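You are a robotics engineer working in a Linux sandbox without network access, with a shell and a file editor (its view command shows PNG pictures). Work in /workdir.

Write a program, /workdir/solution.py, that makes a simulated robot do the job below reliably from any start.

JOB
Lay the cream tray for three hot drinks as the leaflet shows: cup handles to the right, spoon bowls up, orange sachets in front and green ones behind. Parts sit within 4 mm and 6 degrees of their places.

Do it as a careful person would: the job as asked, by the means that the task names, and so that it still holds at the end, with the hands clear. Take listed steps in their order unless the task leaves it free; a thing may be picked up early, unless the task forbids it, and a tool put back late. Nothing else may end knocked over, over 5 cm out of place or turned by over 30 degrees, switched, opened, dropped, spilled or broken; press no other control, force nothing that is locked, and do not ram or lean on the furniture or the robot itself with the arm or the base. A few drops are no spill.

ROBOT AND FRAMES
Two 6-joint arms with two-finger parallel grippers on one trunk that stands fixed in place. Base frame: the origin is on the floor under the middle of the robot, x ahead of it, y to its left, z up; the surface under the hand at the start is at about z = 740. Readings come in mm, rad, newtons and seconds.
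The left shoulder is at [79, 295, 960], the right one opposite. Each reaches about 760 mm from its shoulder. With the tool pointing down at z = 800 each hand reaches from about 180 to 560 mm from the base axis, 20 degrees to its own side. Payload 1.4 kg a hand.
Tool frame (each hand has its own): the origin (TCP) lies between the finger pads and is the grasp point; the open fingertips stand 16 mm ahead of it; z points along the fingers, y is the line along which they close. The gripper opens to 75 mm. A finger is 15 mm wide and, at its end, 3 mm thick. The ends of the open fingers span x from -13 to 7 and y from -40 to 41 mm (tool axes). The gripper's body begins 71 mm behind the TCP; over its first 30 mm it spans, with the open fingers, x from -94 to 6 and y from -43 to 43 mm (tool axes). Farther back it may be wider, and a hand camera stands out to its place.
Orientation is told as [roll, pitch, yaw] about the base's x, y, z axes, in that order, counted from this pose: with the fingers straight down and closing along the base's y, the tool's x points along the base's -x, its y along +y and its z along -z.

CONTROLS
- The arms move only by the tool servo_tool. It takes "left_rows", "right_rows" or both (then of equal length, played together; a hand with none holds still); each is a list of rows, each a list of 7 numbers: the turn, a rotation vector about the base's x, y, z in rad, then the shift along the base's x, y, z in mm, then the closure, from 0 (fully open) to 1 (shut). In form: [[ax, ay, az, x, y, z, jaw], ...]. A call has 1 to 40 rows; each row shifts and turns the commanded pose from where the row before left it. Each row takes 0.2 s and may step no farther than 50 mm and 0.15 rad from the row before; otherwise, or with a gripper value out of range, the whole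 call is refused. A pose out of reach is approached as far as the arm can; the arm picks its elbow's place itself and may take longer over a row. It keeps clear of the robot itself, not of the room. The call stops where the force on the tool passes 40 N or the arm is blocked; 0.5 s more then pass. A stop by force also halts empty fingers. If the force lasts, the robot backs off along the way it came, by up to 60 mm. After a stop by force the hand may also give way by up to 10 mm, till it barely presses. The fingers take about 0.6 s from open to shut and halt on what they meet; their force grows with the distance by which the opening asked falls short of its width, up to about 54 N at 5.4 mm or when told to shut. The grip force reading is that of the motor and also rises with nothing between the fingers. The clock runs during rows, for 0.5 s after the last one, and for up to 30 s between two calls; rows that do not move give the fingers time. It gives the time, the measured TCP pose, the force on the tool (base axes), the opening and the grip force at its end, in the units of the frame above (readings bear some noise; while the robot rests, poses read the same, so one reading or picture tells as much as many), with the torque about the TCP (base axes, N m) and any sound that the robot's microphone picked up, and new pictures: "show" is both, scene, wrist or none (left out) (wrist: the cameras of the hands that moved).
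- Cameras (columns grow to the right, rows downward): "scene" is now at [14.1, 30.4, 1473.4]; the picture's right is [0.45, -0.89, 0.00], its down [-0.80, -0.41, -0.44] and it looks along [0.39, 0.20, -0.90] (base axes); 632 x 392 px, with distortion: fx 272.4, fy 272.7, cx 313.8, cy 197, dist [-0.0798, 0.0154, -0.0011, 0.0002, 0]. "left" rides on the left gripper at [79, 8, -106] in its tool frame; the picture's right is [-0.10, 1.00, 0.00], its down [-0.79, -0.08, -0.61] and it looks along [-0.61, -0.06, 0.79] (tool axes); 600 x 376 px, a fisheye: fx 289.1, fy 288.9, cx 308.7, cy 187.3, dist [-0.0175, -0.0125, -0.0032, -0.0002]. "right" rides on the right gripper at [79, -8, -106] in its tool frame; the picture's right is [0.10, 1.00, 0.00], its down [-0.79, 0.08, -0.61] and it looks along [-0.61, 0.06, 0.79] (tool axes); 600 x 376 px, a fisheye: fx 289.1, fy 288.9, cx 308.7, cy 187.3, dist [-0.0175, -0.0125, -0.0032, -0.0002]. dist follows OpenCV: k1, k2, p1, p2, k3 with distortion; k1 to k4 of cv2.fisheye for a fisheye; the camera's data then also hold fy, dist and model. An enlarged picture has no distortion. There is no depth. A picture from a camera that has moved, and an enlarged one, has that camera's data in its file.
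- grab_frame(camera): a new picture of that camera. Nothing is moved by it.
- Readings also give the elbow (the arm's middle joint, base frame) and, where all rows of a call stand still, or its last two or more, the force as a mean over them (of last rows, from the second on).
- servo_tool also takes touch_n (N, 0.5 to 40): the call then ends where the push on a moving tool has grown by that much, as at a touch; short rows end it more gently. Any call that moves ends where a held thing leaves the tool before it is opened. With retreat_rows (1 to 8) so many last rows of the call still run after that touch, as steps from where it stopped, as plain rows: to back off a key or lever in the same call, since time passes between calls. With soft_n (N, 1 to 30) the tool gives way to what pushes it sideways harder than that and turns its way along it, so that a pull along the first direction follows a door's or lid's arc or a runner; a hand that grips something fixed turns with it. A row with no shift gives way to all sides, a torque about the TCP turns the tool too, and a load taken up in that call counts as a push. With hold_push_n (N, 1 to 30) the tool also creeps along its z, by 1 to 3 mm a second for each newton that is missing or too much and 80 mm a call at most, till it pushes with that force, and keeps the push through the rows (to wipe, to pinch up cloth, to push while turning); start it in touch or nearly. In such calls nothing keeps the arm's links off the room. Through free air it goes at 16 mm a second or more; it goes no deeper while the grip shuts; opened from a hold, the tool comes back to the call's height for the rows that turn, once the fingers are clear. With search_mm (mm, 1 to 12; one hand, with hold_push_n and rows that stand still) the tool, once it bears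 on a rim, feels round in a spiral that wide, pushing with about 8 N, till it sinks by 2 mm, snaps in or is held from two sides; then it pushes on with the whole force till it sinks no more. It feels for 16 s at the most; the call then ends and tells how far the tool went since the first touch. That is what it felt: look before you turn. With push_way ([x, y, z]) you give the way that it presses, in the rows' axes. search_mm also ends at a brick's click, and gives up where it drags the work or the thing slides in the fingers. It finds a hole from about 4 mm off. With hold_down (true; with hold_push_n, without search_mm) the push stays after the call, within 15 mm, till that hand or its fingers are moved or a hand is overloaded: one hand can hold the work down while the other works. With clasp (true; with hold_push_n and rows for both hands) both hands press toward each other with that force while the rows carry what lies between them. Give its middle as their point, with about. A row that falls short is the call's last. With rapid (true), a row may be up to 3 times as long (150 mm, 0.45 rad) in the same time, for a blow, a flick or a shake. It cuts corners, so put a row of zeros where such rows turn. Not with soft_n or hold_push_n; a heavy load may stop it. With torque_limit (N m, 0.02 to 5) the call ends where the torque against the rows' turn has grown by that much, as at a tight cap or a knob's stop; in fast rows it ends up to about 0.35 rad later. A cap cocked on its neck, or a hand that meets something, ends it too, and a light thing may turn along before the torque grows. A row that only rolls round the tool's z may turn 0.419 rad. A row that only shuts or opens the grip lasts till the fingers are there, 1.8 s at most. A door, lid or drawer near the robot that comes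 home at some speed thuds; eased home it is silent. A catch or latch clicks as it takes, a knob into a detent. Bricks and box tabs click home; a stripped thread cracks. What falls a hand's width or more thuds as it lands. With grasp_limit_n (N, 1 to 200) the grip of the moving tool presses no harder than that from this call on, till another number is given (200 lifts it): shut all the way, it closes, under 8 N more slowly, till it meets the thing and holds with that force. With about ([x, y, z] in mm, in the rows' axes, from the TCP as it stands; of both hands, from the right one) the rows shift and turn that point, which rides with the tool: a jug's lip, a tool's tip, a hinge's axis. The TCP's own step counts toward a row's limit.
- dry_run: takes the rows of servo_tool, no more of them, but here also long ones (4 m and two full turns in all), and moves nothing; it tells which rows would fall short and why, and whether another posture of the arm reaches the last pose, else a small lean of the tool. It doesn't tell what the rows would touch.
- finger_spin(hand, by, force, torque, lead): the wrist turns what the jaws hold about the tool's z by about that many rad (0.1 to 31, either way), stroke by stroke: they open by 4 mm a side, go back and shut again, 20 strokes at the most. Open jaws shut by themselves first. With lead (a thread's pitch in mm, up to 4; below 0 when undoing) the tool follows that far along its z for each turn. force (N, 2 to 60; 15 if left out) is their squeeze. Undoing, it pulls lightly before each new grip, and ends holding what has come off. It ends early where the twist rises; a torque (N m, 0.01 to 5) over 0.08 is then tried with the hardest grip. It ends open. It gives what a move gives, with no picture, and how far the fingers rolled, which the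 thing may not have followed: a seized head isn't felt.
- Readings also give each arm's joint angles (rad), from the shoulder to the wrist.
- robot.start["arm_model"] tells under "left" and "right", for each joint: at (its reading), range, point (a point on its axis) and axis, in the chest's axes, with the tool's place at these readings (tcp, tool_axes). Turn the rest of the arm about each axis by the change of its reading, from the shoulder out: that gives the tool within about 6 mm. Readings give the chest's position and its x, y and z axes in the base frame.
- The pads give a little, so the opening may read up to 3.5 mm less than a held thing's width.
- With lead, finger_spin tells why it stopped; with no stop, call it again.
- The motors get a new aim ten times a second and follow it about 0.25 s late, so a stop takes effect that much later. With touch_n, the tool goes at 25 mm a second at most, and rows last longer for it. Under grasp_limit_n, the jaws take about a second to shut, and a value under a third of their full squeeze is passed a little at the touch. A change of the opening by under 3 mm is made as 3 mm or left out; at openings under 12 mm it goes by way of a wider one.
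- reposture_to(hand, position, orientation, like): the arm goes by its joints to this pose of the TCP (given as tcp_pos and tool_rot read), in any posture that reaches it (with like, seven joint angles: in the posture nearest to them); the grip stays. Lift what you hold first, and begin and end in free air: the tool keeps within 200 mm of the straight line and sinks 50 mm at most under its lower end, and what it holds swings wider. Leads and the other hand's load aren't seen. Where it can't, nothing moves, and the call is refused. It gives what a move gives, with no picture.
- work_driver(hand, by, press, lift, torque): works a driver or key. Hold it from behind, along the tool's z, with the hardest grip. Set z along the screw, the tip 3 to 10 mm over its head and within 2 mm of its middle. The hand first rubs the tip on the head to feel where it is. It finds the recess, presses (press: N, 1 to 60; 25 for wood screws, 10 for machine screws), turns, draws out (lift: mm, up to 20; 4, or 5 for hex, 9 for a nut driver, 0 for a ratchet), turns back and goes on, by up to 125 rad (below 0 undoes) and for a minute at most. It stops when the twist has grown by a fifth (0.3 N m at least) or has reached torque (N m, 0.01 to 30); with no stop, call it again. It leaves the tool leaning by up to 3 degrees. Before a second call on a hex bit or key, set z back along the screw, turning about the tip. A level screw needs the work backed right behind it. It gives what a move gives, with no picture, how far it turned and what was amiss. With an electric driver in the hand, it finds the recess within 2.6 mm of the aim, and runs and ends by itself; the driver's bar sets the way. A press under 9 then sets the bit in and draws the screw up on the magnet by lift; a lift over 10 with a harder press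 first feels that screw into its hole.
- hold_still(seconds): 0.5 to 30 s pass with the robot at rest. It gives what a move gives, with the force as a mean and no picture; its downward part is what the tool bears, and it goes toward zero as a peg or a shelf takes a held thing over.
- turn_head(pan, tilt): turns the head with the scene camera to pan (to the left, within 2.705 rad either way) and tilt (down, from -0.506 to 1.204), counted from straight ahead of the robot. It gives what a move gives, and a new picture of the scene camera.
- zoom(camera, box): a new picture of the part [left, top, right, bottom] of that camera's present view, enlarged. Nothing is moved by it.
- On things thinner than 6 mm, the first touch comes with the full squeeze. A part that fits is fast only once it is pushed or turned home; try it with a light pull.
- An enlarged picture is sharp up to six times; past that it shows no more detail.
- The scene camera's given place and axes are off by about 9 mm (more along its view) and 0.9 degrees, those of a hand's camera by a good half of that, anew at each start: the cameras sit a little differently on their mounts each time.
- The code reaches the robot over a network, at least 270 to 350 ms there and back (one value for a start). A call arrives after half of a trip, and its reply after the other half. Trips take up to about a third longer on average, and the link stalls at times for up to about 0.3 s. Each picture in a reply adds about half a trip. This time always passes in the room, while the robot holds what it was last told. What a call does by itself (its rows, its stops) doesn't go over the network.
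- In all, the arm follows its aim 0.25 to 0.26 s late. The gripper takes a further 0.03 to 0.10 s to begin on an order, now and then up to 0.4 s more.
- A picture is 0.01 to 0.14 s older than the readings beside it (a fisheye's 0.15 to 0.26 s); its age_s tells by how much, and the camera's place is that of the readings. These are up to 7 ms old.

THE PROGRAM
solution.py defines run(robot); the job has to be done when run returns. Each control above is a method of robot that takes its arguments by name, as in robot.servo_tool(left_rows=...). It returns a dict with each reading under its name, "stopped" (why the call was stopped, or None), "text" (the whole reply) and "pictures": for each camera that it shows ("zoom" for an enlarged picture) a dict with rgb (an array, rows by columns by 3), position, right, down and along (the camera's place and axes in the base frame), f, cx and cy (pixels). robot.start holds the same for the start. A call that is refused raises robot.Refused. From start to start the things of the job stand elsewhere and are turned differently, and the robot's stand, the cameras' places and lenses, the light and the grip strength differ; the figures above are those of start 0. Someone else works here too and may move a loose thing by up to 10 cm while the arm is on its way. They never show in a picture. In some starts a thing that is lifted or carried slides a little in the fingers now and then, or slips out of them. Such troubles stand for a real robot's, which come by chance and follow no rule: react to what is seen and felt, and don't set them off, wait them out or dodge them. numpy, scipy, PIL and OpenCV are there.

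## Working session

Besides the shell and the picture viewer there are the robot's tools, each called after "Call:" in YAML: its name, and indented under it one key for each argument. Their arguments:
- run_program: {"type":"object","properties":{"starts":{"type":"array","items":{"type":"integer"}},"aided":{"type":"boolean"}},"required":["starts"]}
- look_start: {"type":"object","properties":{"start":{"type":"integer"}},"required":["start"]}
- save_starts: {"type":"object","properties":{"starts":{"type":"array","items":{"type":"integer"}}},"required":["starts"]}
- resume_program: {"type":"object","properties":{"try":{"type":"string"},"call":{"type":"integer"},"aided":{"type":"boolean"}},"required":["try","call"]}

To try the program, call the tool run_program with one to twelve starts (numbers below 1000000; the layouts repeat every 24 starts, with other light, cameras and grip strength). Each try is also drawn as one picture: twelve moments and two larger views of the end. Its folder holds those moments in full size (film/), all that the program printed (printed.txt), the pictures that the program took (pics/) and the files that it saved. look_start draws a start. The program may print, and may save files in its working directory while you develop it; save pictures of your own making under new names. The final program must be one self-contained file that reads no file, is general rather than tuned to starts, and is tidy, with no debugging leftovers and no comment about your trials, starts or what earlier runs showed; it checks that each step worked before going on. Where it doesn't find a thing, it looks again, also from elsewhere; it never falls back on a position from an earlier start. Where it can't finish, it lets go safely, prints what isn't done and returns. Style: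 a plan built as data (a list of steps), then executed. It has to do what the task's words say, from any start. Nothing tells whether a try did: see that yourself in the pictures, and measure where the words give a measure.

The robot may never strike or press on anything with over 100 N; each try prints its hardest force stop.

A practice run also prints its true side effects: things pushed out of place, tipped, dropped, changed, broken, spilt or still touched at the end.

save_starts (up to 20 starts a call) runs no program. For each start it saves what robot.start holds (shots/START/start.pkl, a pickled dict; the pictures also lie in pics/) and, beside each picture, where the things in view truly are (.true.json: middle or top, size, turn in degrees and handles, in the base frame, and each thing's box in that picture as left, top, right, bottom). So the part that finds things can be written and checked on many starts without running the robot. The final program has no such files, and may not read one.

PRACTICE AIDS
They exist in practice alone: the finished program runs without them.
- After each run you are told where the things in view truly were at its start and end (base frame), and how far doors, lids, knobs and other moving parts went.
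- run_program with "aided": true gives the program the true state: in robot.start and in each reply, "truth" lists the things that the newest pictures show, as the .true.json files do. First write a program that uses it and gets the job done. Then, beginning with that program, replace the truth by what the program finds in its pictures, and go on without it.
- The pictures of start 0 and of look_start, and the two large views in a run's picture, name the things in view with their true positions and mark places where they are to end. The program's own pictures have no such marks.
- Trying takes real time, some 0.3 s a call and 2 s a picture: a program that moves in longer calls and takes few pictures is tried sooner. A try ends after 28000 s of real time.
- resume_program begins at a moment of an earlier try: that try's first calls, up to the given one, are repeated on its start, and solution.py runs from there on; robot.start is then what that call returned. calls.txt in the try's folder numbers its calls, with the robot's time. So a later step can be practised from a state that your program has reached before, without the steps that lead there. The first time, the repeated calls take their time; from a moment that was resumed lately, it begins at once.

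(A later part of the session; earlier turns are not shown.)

```bash
cd /workdir; cat src/e_world.py
```

```text
# ------------------------------------------------------------------ what the robot knows of its table

WORK_AREA = np.array([[180.0, -580.0], [820.0, 880.0]])
PLATE_FRONT, PLATE_TOP = 163.5, 860.0      # the plate that carries the arms
HEAD_POSES = ((0.3, 1.0), (0.1, 0.9), (0.6, 0.9))      # pan and tilt
NOWHERE = shift(z=-3000)
HEAD_CAMERA_SPREAD = (9, 9, 12, 1, 1, 1)
STEADY = (1e-3,) * 6
FOUND, FOUND_LEVEL = (10, 10, 4, 8, 8, 8), (8, 8, 0.3, 0.1, 0.1, 5)
TRAY_DRIFT = (0.5, 0.5, 1e-3, 1e-3, 1e-3, 0.15)
SEEN_FROM_AFAR = (2.5, 2.5, 2.0, 1.0, 1.0, 2.0)
SLIDING = np.array([1, 0, 1, 0, 1, 0])      # the ways in which a thing can slide between the fingers
SEEN_WELL, SEEN_IN_PART, BORNE_OUT = 25, 18, 0.5
CREAM = np.array([1.0, 0.98, 0.88])


def spread(deviations):
    return np.diag(np.square(deviations, dtype=float))


def anywhere(points):
    return np.ones(points.shape[:-1])


def shaded(points, eye, spheres):
    """Which of the points lie behind one of the spheres; those round the eye itself do not count."""
    ranges = np.linalg.norm(points - eye, axis=1, keepdims=True)
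    centres, radii = spheres[:, :3] - eye, spheres[:, 3]
    distances = np.linalg.norm(centres, axis=1)
    ahead = (points - eye) / ranges @ centres.T
    crossed = (distances ** 2 - ahead ** 2 < radii ** 2) & (ahead > 0) & (ahead < ranges + radii)
    return crossed[:, distances > radii + 15].any(1)


@dataclass(eq=False)
class Thing:
    """A thing whose pose is kept in the frame of its support, so that it moves along with that."""
    name: str
    shape: Shape
    colour: int = ANY
    local: np.ndarray = None
    covariance: np.ndarray = None
    support: "Thing" = None
    last: np.ndarray = None     # its pose when it was lost
    backdrop: list = ()         # the head's pictures from when it was last seen standing

    @property
    def lost(self):
        return self.pose[2, 3] < 0

    @property
    def fallen(self):
        return tilt_of(self.pose) > 50

    @property
    def grasps(self):
        """Its shape's grasps and, if it has fallen over, those from above."""
        up = self.pose[2, :3]
        low = turn(Z, np.arctan2(-up[1], -up[0]) / DEG) @ self.shape.low_grasps
        return np.vstack([self.shape.grasps, low]) if self.fallen else self.shape.grasps

    @property
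    def lift(self):
        """How far it has to be lifted to be clear of all that stands round it."""
        return max(self.shape.lift, self.support.shape.wall if self.support else 0)

    @property
    def frame(self):
        return self.support.pose if self.support else np.eye(4)

    @property
    def pose(self):
        return self.frame @ self.local

    @pose.setter
    def pose(self, T):
        self.local = inverse(self.frame) @ T

    @property
    def level(self):
        return self.support.level + 1 if self.support else 0

    @property
    def solids(self):
        return [solid.moved(self.pose) for solid in self.shape.solids]

    @property
    def middle(self):
        return apply(self.pose, self.shape.middle)

    def put(self, T, deviations, support=None):
        self.support, self.covariance = support, spread(deviations)
        self.pose = T

    def lose(self):
        self.last = self.pose
        self.put(NOWHERE, FOUND)

    def seen(self, T, covariance, doubt=STEADY):
        """Take in a fitted pose; a round thing keeps its turn."""
        if not self.shape.period:
            T = T @ turn(Z, yaw_of(self.pose) - yaw_of(T))
        self.pose, self.covariance = T, covariance + spread(self.shape.drift) + spread(doubt)
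        if not self.shape.flat and tilt_of(T) < 3.0:
            self.pose = upright(*self.middle - self.shape.middle, yaw_of(T))
            keep = np.array([1, 1, 1, 0.3, 0.3, 1])
            self.covariance = self.covariance * np.outer(keep, keep)


class World:
    """The things on the table, placed in the frame of the head camera, and the ways to look at them."""

    def __init__(self, robot, arms):
        self.robot, self.arms, self.things = robot, arms, []
        self.scene = self.tray = None
        self.panorama = []      # the head's latest pictures of the whole table
        self.plate = block(0, 0, PLATE_FRONT + 3, 440, 800, PLATE_TOP + 3)
        self.whites = {}

    def other(self, arm):
        return self.arms[arm is self.arms[0]]

    def load(self, thing):
        """The thing, if there is one, and all that stands on it."""
        return [thing, *(other for other in self.things if other.support is thing)] if thing else []

    def solids(self, but=()):
        return [self.plate] + [solid for thing in self.things if thing not in but for solid in thing.solids]

    def hidden(self, view, points, thing=None):
        """Which of the points lie behind another thing or behind the robot."""
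        eye = view.pose[:3, 3]
        hidden = np.zeros(len(points), bool)
        for solid in self.solids(but=[thing]):
            hidden |= solid.hides(points, eye, 0.3)
        for arm in self.arms:
            own = arm is view.arm
            hidden |= shaded(points, eye, arm.spheres(view.pose @ inverse(arm.mount) if own else None) + [0, 0, 0, 2 - own])
        return hidden

    def outline(self, view, thing):
        edges = thing.shape.edges(apply(inverse(thing.pose), view.pose[:3, 3]), thing.colour)
        edges = edges[view.shows(view.pixels(apply(thing.pose, edges.at)))]
        return edges[~self.hidden(view, apply(thing.pose, edges.at), thing)]

    def fit(self, views, things, reaches, landmarks=(), camera=spread(STEADY), start=None):
        """Fit the first view's camera, with this covariance, and the things to the pictures; landmarks stay put.

        A thing in the hand that took the first view moves with the camera, and within the fingers.
        """
        eye, origin, arm = views[0], views[0].pose, views[0].arm
        poses, frames = [thing.pose for thing in things], [inverse(thing.frame) for thing in things]

        def assume(x):
            eye.pose = nudged(origin, x[:6])
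            for thing, T, frame, delta in zip(things, poses, frames, x[6:].reshape(-1, 6)):
                if arm and thing is arm.held:
                    thing.local = eye.pose @ inverse(arm.mount) @ nudged(np.eye(4), delta) @ arm.first_grip
                else:
                    thing.local = frame @ nudged(T, delta)
        prior = block_diag(camera, *[thing.covariance for thing in things])
        start = None if start is None else np.pad(start, (0, len(prior) - len(start)))
        return fit_edges(list(product(views, [*things, *landmarks])), self.outline, assume, prior, reaches, start)

    def balance(self, view):
        """Learn from the tray's cream floor how white looks to this camera."""
        points = apply(self.tray.pose, [(x, y, TRAY.FLOOR) for x in range(-105, 20, 15) for y in range(-180, 181, 15)])
        points = points[view.shows(view.pixels(points)) & ~self.hidden(view, points, self.tray)]
        if len(points) > 20:
            white = np.median(view.sample(view.pixels(points)), axis=0) / CREAM
            overexposed = white[0] > 250
            self.whites[view.arm] = np.full(3, white.max()) if overexposed else white

    def colours(self, view, pixels):
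        return view.sample(pixels) / self.whites.get(view.arm, 200.0)

    def colour_seen(self, view, thing):
        """How much of what lies just within the thing's outline has its colour."""
        edges = self.outline(view, thing)
        edges = edges[edges.kind == thing.colour].moved(thing.pose)
        if thing.colour == ANY or len(edges) < 5:
            return 1.0
        uv, normal = edge_pixels(view, edges)
        scale = view.focal[0] / norm(thing.middle - view.pose[:3, 3])
        return colour_share(self.colours(view, uv - normal * max(1.8 * scale, 1.5)), thing.colour)

    def zoom(self, point, radius, view=None):
        """An enlarged picture round a point: of the head's camera, or of the one that has just taken this view."""
        view = view or self.scene
        half = min(radius / norm(point - view.pose[:3, 3]) * view.focal[0], view.height / 2)
        middle = np.clip(view.pixels(point), half, np.array([view.width, view.height]) - half)
        box = [float(v) for v in (*middle - half, *middle + half)]
        reply = self.robot.zoom(camera=view.arm.name if view.arm else "scene", box=box)
        return View(reply["pictures"]["zoom"], view.pose, view.arm)

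    def close_up(self, thing):
        return self.zoom(thing.middle, max(1.15 * thing.shape.radius, 165))

    def look_over(self):
        self.panorama = [self.zoom(np.array([400.0, y, MAT]), 440) for y in (480, -150)]

    def open_ground(self, view, thing):
        """A picture that is 1 where nothing that is known stands in the way."""
        v, u = np.mgrid[:view.height:6, :view.width:6]
        rays = view.rays(np.c_[u.ravel(), v.ravel()]) @ view.pose[:3, :3].T
        points = view.pose[:3, 3] + rays * (MAT + 22 - view.pose[2, 3]) / np.minimum(rays[:, 2:], -0.05)
        free = ~self.hidden(view, points, thing).reshape(v.shape)
        return cv2.resize(free.astype(np.float32), (view.width, view.height))

    def novelty(self, thing):
        """A function that tells at points whether the head's pictures have changed since the thing was seen standing."""
        maps = []
        for old, new in zip(thing.backdrop, self.panorama):
            change = cv2.GaussianBlur(np.sqrt(new.rgb) - np.sqrt(old.rgb), (0, 0), 1.3)
            change = np.abs(change - cv2.GaussianBlur(change, (0, 0), 8)).max(-1)
            changed = cv2.dilate(np.float32(change > 5 * np.median(change)), np.ones((3, 3)))
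            maps.append((new, np.maximum(changed, (1 - self.open_ground(new, thing)) / 3)))
        return lambda points: np.min([np.where(view.shows(view.pixels(points)), view.sample(view.pixels(points), image), 1)
                                      for view, image in maps], axis=0)

    def sightings(self, view, thing, area, rests, novelty):
        """Poses within the area at which the thing's outline would suit the picture, with their merits."""
        shape, ground, found = thing.shape, self.open_ground(view, thing), []
        distance = norm(view.pose[:3, 3] - [*np.mean(area, axis=0), MAT])
        step, cell = 4.0, 4.0 * np.clip(distance // 16, 12, 50)
        axis = np.arange(-cell / 2 - step, cell / 2 + step + 0.1, step)
        shifts = np.stack(np.meshgrid(axis, axis, [0]), -1).reshape(-1, 3)
        blur = round(float(np.clip(2.0 * view.focal[0] / distance, 1.2, 3.0)), 1)
        for x, y in product(*[np.arange(low + cell / 2, high + cell / 2, cell) for low, high in area.T]):
            if view.shows(view.pixels(shifts + [x, y, MAT])).mean() < 0.2 or novelty(shifts + [x, y, MAT]).max() < 0.5:
                continue
            for rest in rests:
                T = shift(x, y, MAT) @ rest
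                edges = shape.body(apply(inverse(T), view.pose[:3, 3]), thing.colour).thinned(shape.samples).moved(T)
                if not len(edges):
                    continue
                uv = view.pixels(edges.at[:, None] + shifts)
                shown = view.sample(uv, ground) * view.shows(uv)
                normal = edge_pixels(view, edges)[1]
                merit = edge_merit(view, uv, normal, edges.kind, blur) * novelty(edges.at[:, None] + shifts)
                merit = edges.weight @ (merit * shown) / np.maximum(edges.weight @ shown, 0.65 * edges.weight.sum())
                peaks = np.flatnonzero((maximum_filter(merit.reshape(len(axis), -1), 5).ravel() == merit) & (merit > 0.05))
                coloured = edges.kind == thing.colour
                if thing.colour != ANY and coloured.any() and len(peaks):
                    within = (uv[:, peaks] - 2 * blur * normal[:, None])[coloured].swapaxes(0, 1)
                    merit[peaks] *= 0.2 + np.minimum(colour_share(self.colours(view, within), thing.colour), 0.6)
                found += [(merit[i], view, pose(shifts[i]) @ T) for i in peaks]
        return found

    def face(self, view, thing):
        """Turn a round thing so that its handle or its tubes suit the picture."""
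        trials = []
        for yaw in np.arange(0, thing.shape.period, 4.0):
            T = thing.pose @ turn(Z, yaw)
            marks = thing.shape.marks(apply(inverse(T), view.pose[:3, 3]), thing.colour)
            if marks is None:
                return
            if len(marks):
                uv, normal = edge_pixels(view, marks.moved(T))
                merit = edge_merit(view, uv[:, None], normal, marks.kind, 1.2)[:, 0] * view.shows(uv)
                trials.append((merit.sum() / (len(marks) + 10), yaw))
        if trials:
            thing.pose = thing.pose @ turn(Z, max(trials)[1])

    def quality(self, view, thing, fit):
        return fit.support(thing) * min(1, fit.seen(thing) / SEEN_WELL, 2.5 * self.colour_seen(view, thing))

    def pin_down(self, view, thing):
        """Fit a thing whose pose is known only roughly, from several beginnings. Returns how good the best fit is."""
        rough, best = thing.pose, (0.0, thing.pose, thing.covariance)
        doubt = spread(FOUND if thing.shape.tips else FOUND_LEVEL)
        beginnings = [(0, 0, 0, 0, 0), (4, 0, 0, 0, 0), (-4, 0, 0, 0, 0), (0, 4, 0, 0, 0), (0, -4, 0, 0, 0)]
        if thing.shape.tips:
            beginnings += [(0, 0, 0, 11, 0), (0, 0, 0, -11, 0), (0, 0, 0, 0, 11), (0, 0, 0, 0, -11)]
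        for delta in beginnings:
            thing.pose, thing.covariance = rough, doubt
            start = nudged(pose(thing.middle), [*delta, 0]) @ inverse(pose(thing.middle)) @ rough
            self.fit([view], [thing], WIDE[:3], start=np.r_[np.zeros(6), difference(start, rough)])
            self.face(view, thing)
            fit = self.fit([view], [thing], WIDE[1:])
            merit = self.quality(view, thing, fit)
            if merit > best[0]:
                best = merit, thing.pose, fit.covariance[6:, 6:]
            if merit > 0.85:
                break
        thing.pose, thing.covariance = best[1:]
        return best[0]

    def has_room(self, thing, T):
        return all(solid.distance(apply(T, thing.shape.middle)) > -6 for solid in self.solids(but=[thing]))

    def candidates(self, thing, views, area, rests, novelty=anywhere):
        """The few likeliest poses of the thing, each with the view that shows it."""
        thing.pose, chosen = NOWHERE, []
        found = sorted((s for view in views for s in self.sightings(view, thing, area, rests, novelty)), key=lambda s: -s[0])
        for merit, view, T in found:
            core = apply(T, thing.shape.middle)
            if len(chosen) == 4 or merit < 0.6 * found[0][0] and chosen:
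                break
            if all(norm(core - c) > 25 for c, _, _ in chosen) and self.has_room(thing, T):
                chosen.append((core, view, T))
        return [candidate[1:] for candidate in chosen]

    def search(self, thing, views, area=WORK_AREA, least=BORNE_OUT):
        """Look for a lost thing all over the area. Returns whether it was found with at least this quality.

        Many edges look like a fallen thing's, so one counts only where the picture has changed.
        """
        best, tiers = (least, NOWHERE, thing.covariance), [(rests, anywhere) for rests in thing.shape.rests]
        tiers += [(thing.shape.falls, self.novelty(thing))] if thing.shape.falls and thing.backdrop else []
        for view, T, novelty in ((*c, novelty) for rests, novelty in tiers for c in self.candidates(thing, views, area, rests, novelty)):
            thing.pose = T
            view = view if view.arm else self.close_up(thing)
            quality = self.pin_down(view, thing) * self.has_room(thing, thing.pose)
            if quality:
                quality *= min(1, 1.5 * novelty(apply(thing.pose, self.outline(view, thing).at)).mean())
            note("sighting", thing.name, T[:3, 3], tilt_of(T), round(quality, 2))
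            best = max(best, (quality, thing.pose, thing.covariance), key=lambda b: b[0])
            if quality > 0.7:
                break
        thing.pose = best[1]
        if not thing.lost:
            thing.seen(best[1], best[2], SEEN_FROM_AFAR if thing.shape.tips else np.multiply(SEEN_FROM_AFAR, [1, 1, 1, .1, .1, .3]))
        return not thing.lost

    def search_at(self, thing, places):
        """Look for a lost thing at these places. Returns the best fit's quality, pose and support; it stays lost."""
        best = 0.0, NOWHERE, None
        for place in places:
            thing.put(place.nearest(thing.last), FOUND, place.support)
            view = self.close_up(thing)
            fit, thing.pose = self.best_fit([view], thing, WIDE, (3, 3, 0.5, 3, 3, 12))
            quality = self.quality(view, thing, fit)
            note("  sought at", thing.name, thing.pose[:3, 3], quality)
            best = max(best, (quality, thing.pose, place.support), key=lambda b: b[0])
        thing.put(NOWHERE, FOUND)
        return best

    def agreement(self, thing, views):
        """How well the pictures bear out the pose that the thing is believed to have; 1 if they do not show it."""
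        view, before = max(views, key=lambda view: len(self.outline(view, thing))), (thing.local, thing.covariance)
        for again in (False, True):
            view = self.close_up(thing) if again and not view.arm else view
            thing.covariance = spread((2, 2, 1, 1, 1, 2) if thing.shape.tips else (1, 1, 0.3, 0.1, 0.1, 0.3))
            fit = self.fit([view], [thing], NEAR)
            thing.local, thing.covariance = before
            note("doubt", thing.name, fit.support(thing), fit.seen(thing))
            if fit.seen(thing) < SEEN_WELL or fit.support(thing) >= BORNE_OUT:
                break
        return fit.support(thing) if fit.seen(thing) >= SEEN_WELL else 1.0

    def best_fit(self, views, thing, reaches, deviations):
        """The best of the fits from several beginnings, and its pose."""
        before, attempts = (thing.local, thing.covariance), []
        for start in self.starts(thing, views):
            thing.local, thing.covariance = start, spread(deviations)
            fit = self.fit(views, [thing], reaches)
            attempts.append(((fit.support(thing) - 0.4) * fit.seen(thing) - 2.5 * bool(attempts), fit, thing.pose))
            if fit.support(thing) > 0.85 and not thing.fallen:
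                break
        thing.local, thing.covariance = before
        return max(attempts, key=lambda attempt: attempt[0])[1:]

    def untwist(self, views, spoon):
        """Turn a spoon about its axis till its bowl suits the pictures best; in each it may shift a little."""
        poses = spoon.pose @ np.array([turn(Z, yaw) for yaw in np.arange(-8, 9)])
        merits = [sum(best_shift(view, hull_outline(apply(T, SPOON.BOWL), view.pose[:3, 3], ANY, 1.0), 9, 0.8)[1]
                      for view in views) for T in poses]
        spoon.pose = poses[gaussian_filter1d(merits, 1.2).argmax()]

    def measure(self, thing, hand_views=()):
        """Fit a thing, and what stands on it, to a close picture of the head camera and to any of a hand's."""
        views, load = [self.zoom(thing.middle, 125), *hand_views], self.load(thing)
        for each in load:
            fit, T = self.best_fit(views, each, WIDE if hand_views else WIDE[1:], FOUND if each.fallen else each.shape.settling)
            if fit.seen(each) >= SEEN_IN_PART and fit.support(each) > BORNE_OUT - 0.1 * bool(hand_views):
                each.seen(T, fit.covariance[6:, 6:])
                for view in hand_views if each is thing else ():
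                    self.fit([view], [], NEAR, [thing], spread(REST_SPREAD))
                if len(hand_views) > 1 and each.shape is SPOON and not each.fallen:
                    self.untwist(hand_views, each)
            note("measure", each, fit)
        record(self, views[0], views[1:], load, [each.pose for each in load])

    def starts(self, thing, views):
        """The believed pose of a thing on its support, and others that a fit would not reach from there."""
        believed, shape = thing.local, thing.shape
        starts = [believed @ wobble for wobble in (np.eye(4), *shape.wobbles)]
        if thing.fallen:
            sight = unit(thing.middle - views[0].pose[:3, 3])
            starts = [pose(far * sight) @ believed @ turn(Z, roll) for far in (0, -9, 9, 18) for roll in (0, 180)[:1 + shape.slim]]
        elif shape.slim and thing.last is not None:     # one that has been lost may have got turned about
            starts.append(believed @ turn(Z, 180))
        elif not shape.flat and shape.period and len(self.load(thing)) == 1:
            self.face(views[0], thing)
            starts.append(thing.local)
            thing.local = believed
        return starts

    def find_tray(self):
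        """Find the tray, and by it the true pose of the head camera."""
        tray = Thing("tray", TRAY)
        for pan, tilt in HEAD_POSES:
            self.scene = View(self.robot.turn_head(pan=pan, tilt=tilt)["pictures"]["scene"])
            self.look_over()
            for _, T in (c for rests in TRAY.rests for c in self.candidates(tray, self.panorama, WORK_AREA, rests)):
                tray.put(T, (30, 30, 0.1, 0.02, 0.02, 4))
                view = self.close_up(tray)
                fit = self.fit([view], [tray], VERY_WIDE + WIDE, camera=spread(HEAD_CAMERA_SPREAD))
                if fit.support(tray) > 0.6:
                    self.scene.pose, self.tray = view.pose, tray
                    tray.covariance = spread(TRAY_DRIFT)
                    self.things.append(tray)
                    self.balance(view)
                    return
        raise Trouble("the tray is not in view")

    def find_plate(self):
        """The robot's plate hides the front of the table. Its edge is the first change outward from its plain top."""
        view = self.zoom(np.array([PLATE_FRONT, 0, PLATE_TOP]), 260)
        x, y = np.meshgrid(np.arange(-36.0, 36), np.arange(-200.0, 201, 8))
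        colours = view.sample(view.pixels(np.stack([x + PLATE_FRONT, y, np.full_like(x, PLATE_TOP)], -1)))
        colours = cv2.blur(colours, (1, 3))
        change = edge_strength(colours[:, :-4], colours[:, 4:], np.full(len(y), ANY))
        slope, offset = siegelslopes(x[0, 3 + (change > 0.045).argmax(1)], y[:, 0])
        self.plate = self.plate.moved(upright(offset, 0, 0, -slope / DEG))
        note("plate", offset, -slope / DEG)

    def expect(self, name, shape, colour):
        """A thing that is yet to be found."""
        self.things.append(Thing(name, shape, colour, self.tray.pose))
        self.things[-1].lose()
        return self.things[-1]

    def add(self, name, shape, support, local):
        thing = Thing(name, shape, ANY, local, spread((1.5, 1.5, 0.2, 0.5, 1.5, 1.5)), support)
        self.things.append(thing)
        return thing

    def find_sachets(self, box):
        """Read the colour that stands in each slot of the supply box."""
        box.shape = BOX
        sachets = [self.add("sachet", SACHET, box, shift(x, y, BOX.FLOOR)) for x, y in slot_places(0, 0)]
        view = self.close_up(box)
        band = np.array([(-3, y, z) for y in np.linspace(-25, 25, 11) for z in (72, 75, 78)])
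        for sachet in sachets:
            seen = self.colours(view, view.pixels(apply(sachet.pose, band)))
            colour = max(("orange", "purple", "green"), key=lambda name: colour_share(seen, COLOURS[name]))
            sachet.name, sachet.colour = colour + " sachet", COLOURS[colour]
            note(colour, colour_share(seen, sachet.colour))
        self.fit([view], [box, *sachets], WIDE[1:])

    def find_spoons(self, stand):
        spoons = [self.add("spoon", SPOON, stand, shift(x, 0, STAND.FLOOR)) for x in STAND.HOLES]
        self.fit([self.close_up(stand)], [stand, *spoons], WIDE[1:])

    def hand_view(self, arm):
        picture = arm.play_rows([], show="wrist")["pictures"][arm.name]
        return View(picture, arm.tool @ arm.mount, arm)

    def look_at_fingers(self, view):
        """Learn how the camera sits on the hand. Returns whether the picture shows that."""
        arm = view.arm
        fingers, mount = Thing("fingers", Fingers(arm.width), local=np.eye(4)), arm.mount
        edges, fits = fingers.shape.body(None, ANY), []

        def assume(x):
            view.pose = nudged(mount, x)
        for depth in (0, 6, -6, 12, -12, 18, -18, 24, -24):
            start = np.r_[depth * mount[:3, 2], 0, 0, 0]
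            assume(start)
            start[:3] -= 0.42 * mount[:3, :2] @ best_shift(view, edges, 36)[0]
            fits.append(fit_edges([(view, fingers)], lambda *_: edges, assume, arm.covariance[MOUNT, MOUNT], WIDE, start))
            if fits[-1].support(fingers) > 0.85:
                break
        fit = max(fits, key=lambda fit: fit.support(fingers))
        note("fingers", fit.x, len(fits), fit.support(fingers))
        if fit.support(fingers) > 0.7:
            arm.learn(np.eye(len(arm.errors))[MOUNT], fit.x, fit.covariance)
        view.pose = arm.tool @ arm.mount
        return fit.support(fingers) > 0.7

    def look(self, arm, things=(), helpers=(), extra=(), view=None):
        """Fit the hand, these things and what it holds to a picture of its camera and any of the head's.

        Helpers are fitted too but need not show. Returns the things that the pictures do not bear out; unless there
        are none, nothing is learnt.
        """
        view, tray = view or self.hand_view(arm), self.tray
        things = [*things, *([arm.held] if arm.held else [])]
        loose = [*things, *helpers, tray]
        camera, jacobian = arm.camera_belief()
        doubt = jacobian @ arm.covariance @ jacobian.T
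        before, attempts = [(thing.local, thing.covariance) for thing in loose], []
        for boldly in (False, True):
            view.pose, start = camera, np.zeros(6 + 6 * len(loose))
            tray.covariance = spread(TRAY_DRIFT if extra else STEADY)
            if arm.held:
                arm.held.covariance = spread(arm.held.shape.play)
                start[6 * len(things):6 * len(things) + 6] = difference(arm.grip @ inverse(arm.first_grip), np.eye(4))
            if boldly:
                self.guess_shifts([view, *extra], things, start)
            fit = self.fit([view, *extra], loose, VERY_WIDE if boldly else WIDE, camera=doubt, start=start)
            supports = {thing: fit.support(thing) for thing in (*things, tray) if fit.seen(thing) >= (200 if thing is tray else 10)}
            known = list(supports.values()) or [0]
            attempts.append((np.mean(known) - 0.05 * boldly, fit, supports, view.pose, [thing.pose for thing in loose]))
            for thing, state in zip(loose, before):
                thing.local, thing.covariance = state
            if min(known) > 0.65:
                break
        _, fit, supports, view.pose, poses = max(attempts, key=lambda attempt: attempt[0])
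        note("look", arm, fit, things, len(attempts))
        record(self, view, extra, loose, poses)
        missed = [thing for thing, support in supports.items() if support < 0.42]
        if missed:
            return missed
        for i, (thing, T) in sorted(enumerate(zip(loose, poses), 1), key=lambda entry: entry[1][0].level):
            part = slice(6 * i, 6 * i + 6)
            if thing is arm.held:
                arm.grip = arm.mount @ inverse(view.pose) @ T
                if extra or norm(fit.x[part] / thing.shape.play) > 3:
                    arm.first_grip = nudged(np.eye(4), fit.x[part] * (SLIDING if thing.shape.flat else 1)) @ arm.first_grip
            elif thing in supports or fit.support(thing) > BORNE_OUT:
                thing.seen(T, fit.covariance[part, part])
        arm.learn(jacobian, fit.x[:6], fit.covariance[:6, :6])
        return []

    def guess_shifts(self, views, things, start):
        """Where a fit from the believed poses fails, begin it from the best shift of each outline in the pictures."""
        arm, moves = views[0].arm, {}
        for i, thing in sorted(enumerate([self.tray, *things]), key=lambda entry: entry[1].level):
            view, edges = max(((view, self.outline(view, thing)) for view in views[:None if i else 1]), key=lambda v: len(v[1]))
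            if len(edges) < (10 if i else 80):
                continue
            edges = edges.moved(thing.pose)
            middle, centre = view.pixels(edges.at).mean(0), edges.at.mean(0)
            seen, expected = view.rays([middle + best_shift(view, edges, 22 if i else 40)[0], middle]) @ view.pose[:3, :3].T
            seen = rotvec_matrix(start[3:6] * DEG * (view is views[0])) @ seen
            move = norm(centre - view.pose[:3, 3]) * (seen - expected) - moves.get(thing.support, 0)
            if i == 0:
                start[3:6] = np.cross(seen, expected) / DEG
            elif thing is arm.held:
                start[6 * i:6 * i + 3] += move @ arm.tool[:3, :3] * SLIDING[:3]
                thing.covariance = spread(thing.shape.play * (1 + 3 * SLIDING if thing.shape.flat else np.full(6, 3)))
            elif thing.shape.flat and thing.support:
                start[6 * i + 3:6 * i + 6] = np.clip(np.cross(Z, move) / max(centre[2] - thing.pose[2, 3], 40) / DEG, -8, 8)
                thing.covariance = thing.covariance + 4 * spread(thing.shape.settling)
            else:
                start[6 * i:6 * i + 3] = moves[thing] = move
                thing.covariance = thing.covariance + spread((6, 6, 2, 3, 3, 4) if thing.shape.tips else (6, 6, 0, 0, 0, 2))
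```

```bash
cd /workdir; tail -n 22 src/h_run.py; sed -n 1,36p src/g_skills.py; cat src/f_plan.py
```

```text
                        self.measure(thing)
                step = self.next_step()
            if step is None or self.moves[step] >= MOST_MOVES:
                return
            self.moves[step] += 1
            note("=====", step.name, self.moves[step])
            if not self.attempt(self.carry_out, step):
                self.moves[step], self.measured = self.moves[step] + MOST_MOVES // 3, []


def run(robot):
    job = Job(robot, make_plan())
    note("job", job)
    try:
        job.work()
    except job.troubles as trouble:
        note("TROUBLE final", trouble)
        print("Stopped:", trouble)
    for step in {(step.name, step.pose.tobytes()): step for step in job.plan}.values():
        if not (job.world.tray and np.all(job.error(step) <= (4.0, 6.0))):
            print("Not done:", step.name, "on the", step.support)
    note("end", job)


# ------------------------------------------------------------------ taking and leaving things

VIEWPOINTS = (((0, 0), 0, 0), ((0, 0), 10, -60), ((0, -40), 0, 60), ((0, 60), 25, 30), ((20, -60), 25, -20), ((0, 0), 35, 60))
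CLOSE_VIEWPOINTS = ((12, 90, 0), (12, 90, 15), (22, 60, 10), (5, 20, 0), (35, 20, 10))
LOOKOUTS = list(product((300, 520), (-380, -130, 160, 420, 680)))


class Hands:
    """The skills. Each checks its own outcome and raises Trouble if that is not as planned."""

    def __init__(self, world):
        self.world, self.planner, self.alarms = world, Planner(world), Counter()

    def travel(self, arm, q, margin=ROOMY):
        arm.swing(self.planner.way(arm, q, margin))

    def park(self, arm):
        """Take an empty hand out of the head camera's way."""
        if not arm.parked and not arm.held:
            self.travel(arm, PARKED[arm.name])

    def view_from_above(self, arm, point, lean, roll, distance=300, steeper=0, margin=ROOMY):
        """Take the hand to where its camera sees the point, and return the picture; None if there is no such place."""
        heading = np.arctan2(point[1] - 300 * arm.side, point[0] - 60) / DEG
        tool = turn(Z, heading) @ turn(Y, -lean) @ pinch(roll, -steeper)
        camera = tool @ arm.mount
        sight = camera[:3, :3] @ [0, -np.sin(15 * DEG), np.cos(15 * DEG)]
        tools = np.array([pose(point - distance * (share * sight - up * Z) - camera[:3, 3]) @ tool
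                          for share in (1, 1.13, 1.26) for up in (0, 0.13)])
        clear = self.planner.gauge(arm, 0.15 * distance)(tools) >= ROOMY
        tools = tools[np.isfinite(strain(arm.angles(tools))) & clear]
        if len(tools):
            self.travel(arm, arm.angles(tools[0]), margin)
            return self.world.hand_view(arm)

# ------------------------------------------------------------------ choosing grasps and ways

TRUNK = drum(70, 860, 1600, -20, 0)
HOVER, ROOMY = 24.0, 20.0
MEETING_SPOTS = [(x, y, MAT + z) for x in (340, 400) for y in (-90, -30, 30, 90) for z in (170, 230)]
MEETING_TURNS = Rotation.from_euler("ZYZ", list(product(range(0, 360, 20), range(10, 100, 20), range(0, 360, 20))),
                                    degrees=True).as_matrix()


@dataclass(eq=False)
class Place:
    """Where a thing is to stand: on what, at which pose in that one's frame, and under how high a rim."""
    support: Thing
    pose: np.ndarray
    rim: float = 0.0
    lift: float = 35.0      # how far above it the thing is clear of all that stands round it
    period: float = 0.0     # the turn after which it is right again; 0 if any turn is

    def poses(self):
        return self.support.pose @ self.pose @ np.array([turn(Z, yaw) for yaw in np.arange(0, 360, self.period or 15.0)])

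    def nearest(self, T):
        """The one of its poses that is turned most like this one."""
        return min(self.poses(), key=lambda seat: norm(difference(seat, T)[3:]))

    def error(self, thing):
        """By how many mm and degrees the thing is off."""
        T = inverse(self.support.pose @ self.pose) @ thing.pose
        twist = abs(wrap(yaw_of(T), self.period)) if self.period else 0.0
        return norm(apply(T, thing.shape.middle) - thing.shape.middle), float(np.hypot(tilt_of(T), twist))

    def holds(self, thing):
        """Whether the thing stands here, however badly."""
        return self.error(thing)[0] < 14

    def receive(self, thing):
        """A thing that is let go here comes to stand at a known height, unless it hangs on the rim."""
        frame = self.support.pose @ self.pose
        T = inverse(frame) @ thing.pose
        if thing.shape.flat:
            thing.put(frame @ turn(Z, yaw_of(T)), (1.5, 1.5, 0.3, 3, 3, 3), self.support)
        else:
            thing.put(thing.pose, (1.5, 1.5, 1.5, 2, 2, 2), self.support)

    def seat(self, thing):
        """A thing that is seen to stand flat here is at a known height."""
        frame = self.support.pose @ self.pose
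        T = inverse(frame) @ thing.pose
        if not thing.shape.flat and tilt_of(T) < 3 and abs(T[2, 3]) < 2.5:
            thing.put(frame @ upright(*T[:2, 3], 0, yaw_of(T)), (0.5, 0.5, 0.1, 0.1, 0.1, 2), self.support)


@dataclass(eq=False)
class Move:
    """One arm takes a thing with this grasp, and the thing goes to the goal, if need be through the other hand."""
    cost: float
    thing: Thing
    arm: Arm = None
    grasp: np.ndarray = None
    goal: Place = None
    passed: bool = False
    in_place: Style = None      # if the thing is only set right where it stands: how the hand comes and goes

    def __lt__(self, other):
        return self.cost < other.cost


class Room:
    """The solids and spheres that a moving arm has to keep clear of."""

    def __init__(self, solids, spheres=np.zeros((0, 4)), floor=MAT):
        self.solids, self.spheres, self.floor = solids, spheres, floor

    def clearance(self, spheres):
        """The least gap for each set of spheres (..., n, 4), up to ROOMY mm."""
        flat = spheres.reshape(-1, 4)
        centres, gaps = flat[:, :3], np.minimum(flat[:, 2] - flat[:, 3] - self.floor, ROOMY)
        lows, highs = (centres - flat[:, 3:]).T.copy(), (centres + flat[:, 3:]).T.copy()
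        for solid in self.solids:
            reach, near = np.abs(solid.frame[:3, :3]) @ solid.half + ROOMY, slice(None)
            for axis, middle in enumerate(solid.frame[:3, 3]):
                within = (lows[axis, near] < middle + reach[axis]) & (highs[axis, near] > middle - reach[axis])
                near = near[within] if axis else np.flatnonzero(within)
            gaps[near] = np.minimum(gaps[near], solid.distance(centres[near]) - flat[near, 3])
        if len(self.spheres):
            gaps = np.minimum(gaps, (cdist(centres, self.spheres[:, :3]) - self.spheres[:, 3]).min(1) - flat[:, 3])
        return gaps.reshape(spheres.shape[:-1]).min(-1)


def padded_hand(arm, width):
    """The hand's spheres, grown by what is doubtful about their places: more, the farther from the fingertips."""
    spheres = hand_spheres(width, arm.side)
    spheres[..., 3] += np.clip(-spheres[..., 2] / 25 - 0.5, 0, 4)
    return spheres


def padded_arm(arm, tools):
    return arm.chain.spheres(arm.chain.joints(tools))[..., 1:, :] + [0, 0, 0, 6]


def strain(q):
    """The cost of postures: it grows toward the joints' limits, at last steeply, and is endless beyond them."""
    slack = np.minimum(q - LIMITS[:, 0], LIMITS[:, 1] - q)
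    cost = sum(weight * np.maximum(1 - slack / zone, 0) ** 2
               for weight, zone in ((2.5, [.3, .3, .45, .19, .6, .33]), (14, [.1, .1, .16, .07, .1, .07]))).sum(-1)
    return np.where(slack.min(-1) > 0, cost, np.inf)


def crowding(gap):
    return np.where(gap > -1.5, (np.maximum(9 - gap, 0) / 3.2) ** 2 + 3 * np.maximum(2 - gap, 0) ** 2, np.inf)


def raised(tools, height):
    return shift(z=height) @ tools


def leaned(tools, pivots, degrees):
    return pose(pivots) @ turn(Y, -degrees) @ pose(-pivots) @ tools


def lifted(tools, foot, height, style):
    """The tools that have lifted a thing, in this style, off this point."""
    return raised(leaned(tools, foot, style.lean(height)), height)


def backed_off(way, tools, distance, style):
    """The tools moved back out of a grasp, in a direction that is given in their own axes."""
    return leaned(tools, apply(tools, FINGERTIP * Z), style.lean(distance) - style.lean()) + (
        tools @ pose(way * distance) - tools)


@cache
def beside(giver, grasp, taker, shape):
    """The cost of each of the taker's grasps beside the giver's hand, whose grasp is given as a tuple."""
    grasp = np.reshape(grasp, (4, 4))
    room = Room([], moved_spheres(grasp, padded_hand(giver, shape.clasp(grasp).gap)), -np.inf)
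    clasp = shape.clasp(shape.grasps)
    hands = moved_spheres(np.array([shape.grasps, shape.grasps @ pose(30 * clasp.way_in)]), padded_hand(taker, clasp.gap))
    return crowding(0.7 * room.clearance(hands).min(0) - 4) + shape.awkwardness(shape.grasps)


class Planner:
    def __init__(self, world):
        self.world, self.failures = world, []

    def room(self, but, floor=MAT, arm=None):
        """All but these things; a lost one may stand anywhere near where it was."""
        doubtful = [drum(thing.shape.radius + 100, MAT, MAT + 75, *thing.last[:2, 3])
                    for thing in self.world.things if thing.lost and thing.shape.tips and not thing.support]
        return Room([TRUNK, *self.world.solids(but), *doubtful], *([arm.spheres()] if arm else []), floor=floor)

    def costs(self, arm, shape, poses, grasps, lift, rise, rooms):
        """By the style, the pose and the grasp: the cost of lifting a thing so high and of the open hand's way.

        `rooms` hold what the hand has to keep clear of with the thing and without it.
        """
        tools, foot, depth = (poses[:, None] @ grasps).reshape(-1, 4, 4), poses[0, :3, 3], shape.depth
        _, first, index = np.unique(np.round(tools.reshape(-1, 16) + 0.0013, 2), axis=0, return_index=True, return_inverse=True)
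        tools, clasp = tools[first], shape.clasp(grasps[first % len(grasps)])
        costs = np.full((len(shape.styles), len(tools)), np.inf)
        for i, style in enumerate(shape.styles[:1 if tilt_of(poses[0]) > 50 else None]):
            holding = np.array([lifted(tools, foot, height, style) for height in np.linspace(0, lift, 4)])
            free = np.array([backed_off(clasp.way_in, raised(holding[0], rise), distance, style)
                             for distance in (0, depth / 2, depth, depth + HOVER)])
            cost = strain(arm.angles(np.vstack([holding, free]))).max(0) + style.cost
            cost += (np.arccos(np.clip(-tools[:, 2, 2], -1, 1)) / (35 * DEG)) ** 2
            usable = np.flatnonzero(cost < costs.min(0))
            if len(usable):
                gaps = [rooms[0].clearance(moved_spheres(holding[:, usable], padded_hand(arm, clasp.width[usable]))),
                        rooms[1].clearance(moved_spheres(free[:, usable], padded_hand(arm, clasp.gap[usable]))),
                        rooms[0].clearance(padded_arm(arm, holding[::3, usable]))]
                costs[i, usable] = cost[usable] + crowding(np.vstack(gaps).min(0))
        return costs[:, index.ravel()].reshape(len(costs), len(poses), len(grasps))

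    def taking(self, arm, thing, grasps):
        """Costs by the style, the twist and the grasp."""
        shape, T = thing.shape, thing.pose
        floor = min(MAT, apply(T, shape.skin)[:, 2].min() + 18 * np.sin(tilt_of(T) * DEG) * (not thing.fallen))
        twists = np.array(shape.twists[:None if tilt_of(T) < 8 else 1])[:, None]
        twisting = np.where(shape.turnable(grasps) | (twists == 0), (twists / 20) ** 2, np.inf)
        rooms = self.room(self.world.load(thing), floor), self.room([thing], floor)
        poses = T @ np.array([turn(Z, twist) for twist in twists])
        return self.costs(arm, shape, poses, grasps, thing.lift, 0.0, rooms) + twisting

    def leaving(self, arm, thing, place, grasps):
        """Costs by the style, the place's turn and the grasp."""
        room = self.room(self.world.load(thing))
        return self.costs(arm, thing.shape, place.poses(), grasps, place.lift, thing.shape.rise, (room, room))

    def reluctance(self, arm, thing, grasps):
        """The cost of grasps that are awkward, or like one with which a move of this thing went wrong."""
        return thing.shape.awkwardness(grasps) + sum(
            3 * np.exp(4 * (np.trace(grasps[:, :3, :3] @ move.grasp[:3, :3].T, axis1=1, axis2=2) - 3))
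            for move in self.failures if move.arm is arm and move.thing is thing)

    def adjustment(self, arm, thing, place):
        """The arm's best move that sets a thing right where it stands."""
        shape, rooms = thing.shape, (self.room(self.world.load(thing)), self.room([thing]))
        seat, grasps = place.nearest(thing.pose), shape.grasps
        costs = self.costs(arm, shape, np.array([seat, thing.pose]), grasps, 0 if shape.flat else shape.depth, 0, rooms)
        # A pinch mends nothing that lies in the fingers' plane, and one on the edges no twist.
        miss, closing = difference(seat @ pose(shape.middle), thing.pose @ pose(shape.middle)), (seat @ grasps)[:, :3, 1]
        left = np.linalg.norm([*np.cross(closing, miss[:3]).T, closing @ miss[3:] / 1.5, grasps[:, 1, 1] * miss[5]], axis=0)
        costs = np.where(shape.pinches(grasps), costs[:, 0] + np.where(left < 3.2, left ** 2, np.inf), costs.max(1) + 2)
        costs = (costs + self.reluctance(arm, thing, grasps))[[not style.lean() for style in shape.styles]]
        i, k = np.unravel_index(costs.argmin(), costs.shape)
        return Move(costs[i, k], thing, arm, grasps[k], place, in_place=shape.styles[i])

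    def route(self, thing, place, stations):
        """The next move: straight to the place if that goes well, else to a station or through the other hand."""
        arms, shape, grasps = self.world.arms, thing.shape, thing.grasps
        passable, usual = shape.slim or shape.flat and thing.fallen, len(shape.grasps)
        first = np.array([self.taking(arm, thing, grasps).min((0, 1)) + self.reluctance(arm, thing, grasps) for arm in arms])
        last = np.array([self.leaving(arm, thing, place, grasps).min((0, 1)) for arm in arms])
        goals, ends = [place], [last]
        for station in stations if (first + last).min() > 9 else ():
            there = np.full((len(station.poses()), *first.shape), np.inf)
            for i, usable in enumerate(np.isfinite(np.minimum(first, last)) | passable):
                if usable.any():
                    there[:, i, usable] = self.leaving(arms[i], thing, station, grasps[usable]).min(0)
            for k, costs in enumerate(there):
                turned = replace(station, pose=station.pose @ turn(Z, k * station.period), period=360)
                goals.append(turned if station.period else station)
                second = (costs + last + shape.awkwardness(grasps))[:, :usual].min()
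                ends.append(costs + (12 if shape.slim else 5) + min(second, 30 if thing.fallen else np.inf))
        ends = np.array(ends)
        goal, i, k = np.unravel_index((first + ends).argmin(), ends.shape)
        best = Move((first + ends).min(), thing, arms[i], grasps[k], goals[goal])
        for i, (giver, taker) in enumerate((arms, arms[::-1]) if passable and best.cost > 9 else ()):
            onward = ends[:, 1 - i, :usual]
            bounds = [(first[i, k] + (onward + beside(giver, tuple(grasps[k].flat), taker, shape)).min() + 4, k)
                      for k in np.flatnonzero(first[i] + onward.min() < best.cost)]
            for bound, k in sorted(bounds)[:8]:
                if bound < best.cost:
                    cost, j, _ = self.meeting(giver, grasps[k], taker, thing, onward.min(0))
                    best = min(best, Move(first[i, k] + cost + 4, thing, giver, grasps[k], goals[onward[:, j].argmin()], True))
        return best

    def meeting(self, giver, grasp, taker, thing, costs):
        """The cost, the number of the taker's grasp and the thing's pose in the air for the best way to pass it on."""
        shape, eye, room = thing.shape, self.world.scene.pose[:3, 3], self.room([thing])
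        costs = costs + beside(giver, tuple(grasp.flat), taker, shape)
        poses = np.array([pose(spot) @ pose(np.zeros((len(MEETING_TURNS), 3)), MEETING_TURNS) @ pose(-shape.middle)
                          for spot in MEETING_SPOTS]).reshape(-1, 4, 4)

        def effort(arm, grasp):
            tools = poses @ np.array([grasp, grasp @ pose(shape.clasp(grasp).way_in * (shape.depth + HOVER))])[:, None]
            return 0.5 * strain(arm.angles(tools)).max(0) + (1 + tools[0, :, 2, 2]) ** 2
        given = effort(giver, grasp) + 2 * (1 - np.abs((unit(eye - poses[:, :3, 3]) * poses[:, :3, 0]).sum(1)))
        poses, given = poses[np.isfinite(given)], given[np.isfinite(given)]
        best = np.inf, 0, None
        for k in np.argsort(costs)[:5]:
            total = costs[k] + given + effort(taker, shape.grasps[k])
            for i in np.argsort(total)[:40]:
                if total[i] < best[0]:
                    both = (giver, grasp), (taker, shape.grasps[k])
                    links = [padded_arm(arm, poses[i] @ g) for arm, g in both]
                    hands = [moved_spheres(poses[i] @ g, padded_hand(arm, shape.clasp(g).gap)) for arm, g in both]
                    if min(room.clearance(np.vstack(links + hands) + [0, 0, 0, 10]), Room([], hands[1]).clearance(links[0]),
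                           Room([], np.vstack([links[0], hands[0]])).clearance(links[1])) >= ROOMY:
                        hidden = shaded(apply(poses[i], shape.skin), eye, np.vstack(links + hands)).mean()
                        best = min(best, (total[i] + 3 * hidden, k, poses[i]), key=lambda b: b[0])
        return best

    def gauge(self, arm, margin=ROOMY):
        """A function that tells for tool poses how clear the arm is with what it holds, up to the margin."""
        load = self.world.load(arm.held)
        room = self.room(load, arm=self.world.other(arm))
        skins = [np.pad(apply(inverse(arm.tool) @ thing.pose, thing.shape.skin), ((0, 0), (0, 1))) for thing in load]
        hand = np.vstack([padded_hand(arm, arm.width), *skins]) + [0, 0, 0, margin - ROOMY]
        return lambda tools: np.minimum(room.clearance(moved_spheres(tools, hand)), room.clearance(padded_arm(arm, tools)))

    def way(self, arm, goal, margin=ROOMY):
        """Angles through which the arm can swing to these, clear of everything; a load is carried low."""
        gauge = self.gauge(arm, margin)

        def clearance(q):
            tools = arm.tool_at(q)
            return gauge(tools), tools[..., :3, 3]

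        nodes = np.array([arm.q, goal, *self.waypoints(arm, arm.q), *self.waypoints(arm, goal)])
        nodes = np.vstack([nodes[:2], nodes[2:][np.isfinite(strain(nodes[2:]))]])
        gaps, places = clearance(nodes)
        tolls = (ROOMY - gaps) / 2 + bool(arm.held) * np.maximum(places[:, 2] - places[:2, 2].max(), 0) / 100
        keep = (gaps >= min(ROOMY, max(gaps[:2].min() + 5, 10))) | (np.arange(len(nodes)) < 2)
        nodes, gaps, tolls = nodes[keep], gaps[keep], tolls[keep]
        lengths = cdist(nodes * [1, 1, 1, .5, .5, .3], nodes * [1, 1, 1, .5, .5, .3]) + 0.25

        def passable(i, j):
            q = nodes[i] + np.linspace(0, 1, int(14 * lengths[i, j]) + 5)[:, None] * (nodes[j] - nodes[i])
            gap, at = clearance(q)
            ends = [gaps[k] - 2 + 0.12 * np.linalg.norm(at - at[end], axis=1) for k, end in ((i, 0), (j, -1))]
            return (gap >= np.minimum(ROOMY - 2, np.minimum(*ends))).all()

        queue, reached = [(0.0, 0.0, [0])], set()
        while queue:
            _, length, path = heappop(queue)
            if path[-1] in reached or len(path) > 1 and not passable(*path[-2:]):
                continue
            if path[-1] == 1:
                return nodes[path[1:]]
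            reached.add(path[-1])
            for j in set(range(len(nodes))) - reached:
                further = length + lengths[path[-1], j] + (j != 1) * tolls[j]
                heappush(queue, (further + (j != 1) * lengths[j, 1], further, path + [j]))
        raise NoWay(f"no free way for the {arm.name} arm")

    @staticmethod
    def waypoints(arm, q):
        """Postures above, behind, before and beside this one."""
        tool = arm.tool_at(q)
        out = unit((tool[:3, 3] - [60, 300 * arm.side, 0]) * [1, 1, 0])
        poses = [pose(up * Z - back * out) @ tool for up, back in
                 ((25, 0), (50, 0), (90, 0), (140, 0), (40, 30), (80, 50), (130, 70), (180, 120), (110, -60), (0, 50))]
        poses += [tool @ shift(z=-back) for back in (40, 90)] + [shift(35) @ tool, shift(60, 0, 60) @ tool]
        high = [np.r_[q[0] + swerve, shoulder, elbow, wrist, yaw, q[5]] for swerve in (-0.4, 0, 0.4)
                for shoulder, elbow, wrist, yaw in ((.25, 1.55, 1.34, 1.57), (.45, 1.25, 1.3, 1.57), (.1, 1.6, .9, q[4]))]
        return [*arm.angles(np.array(poses)), *high]
```

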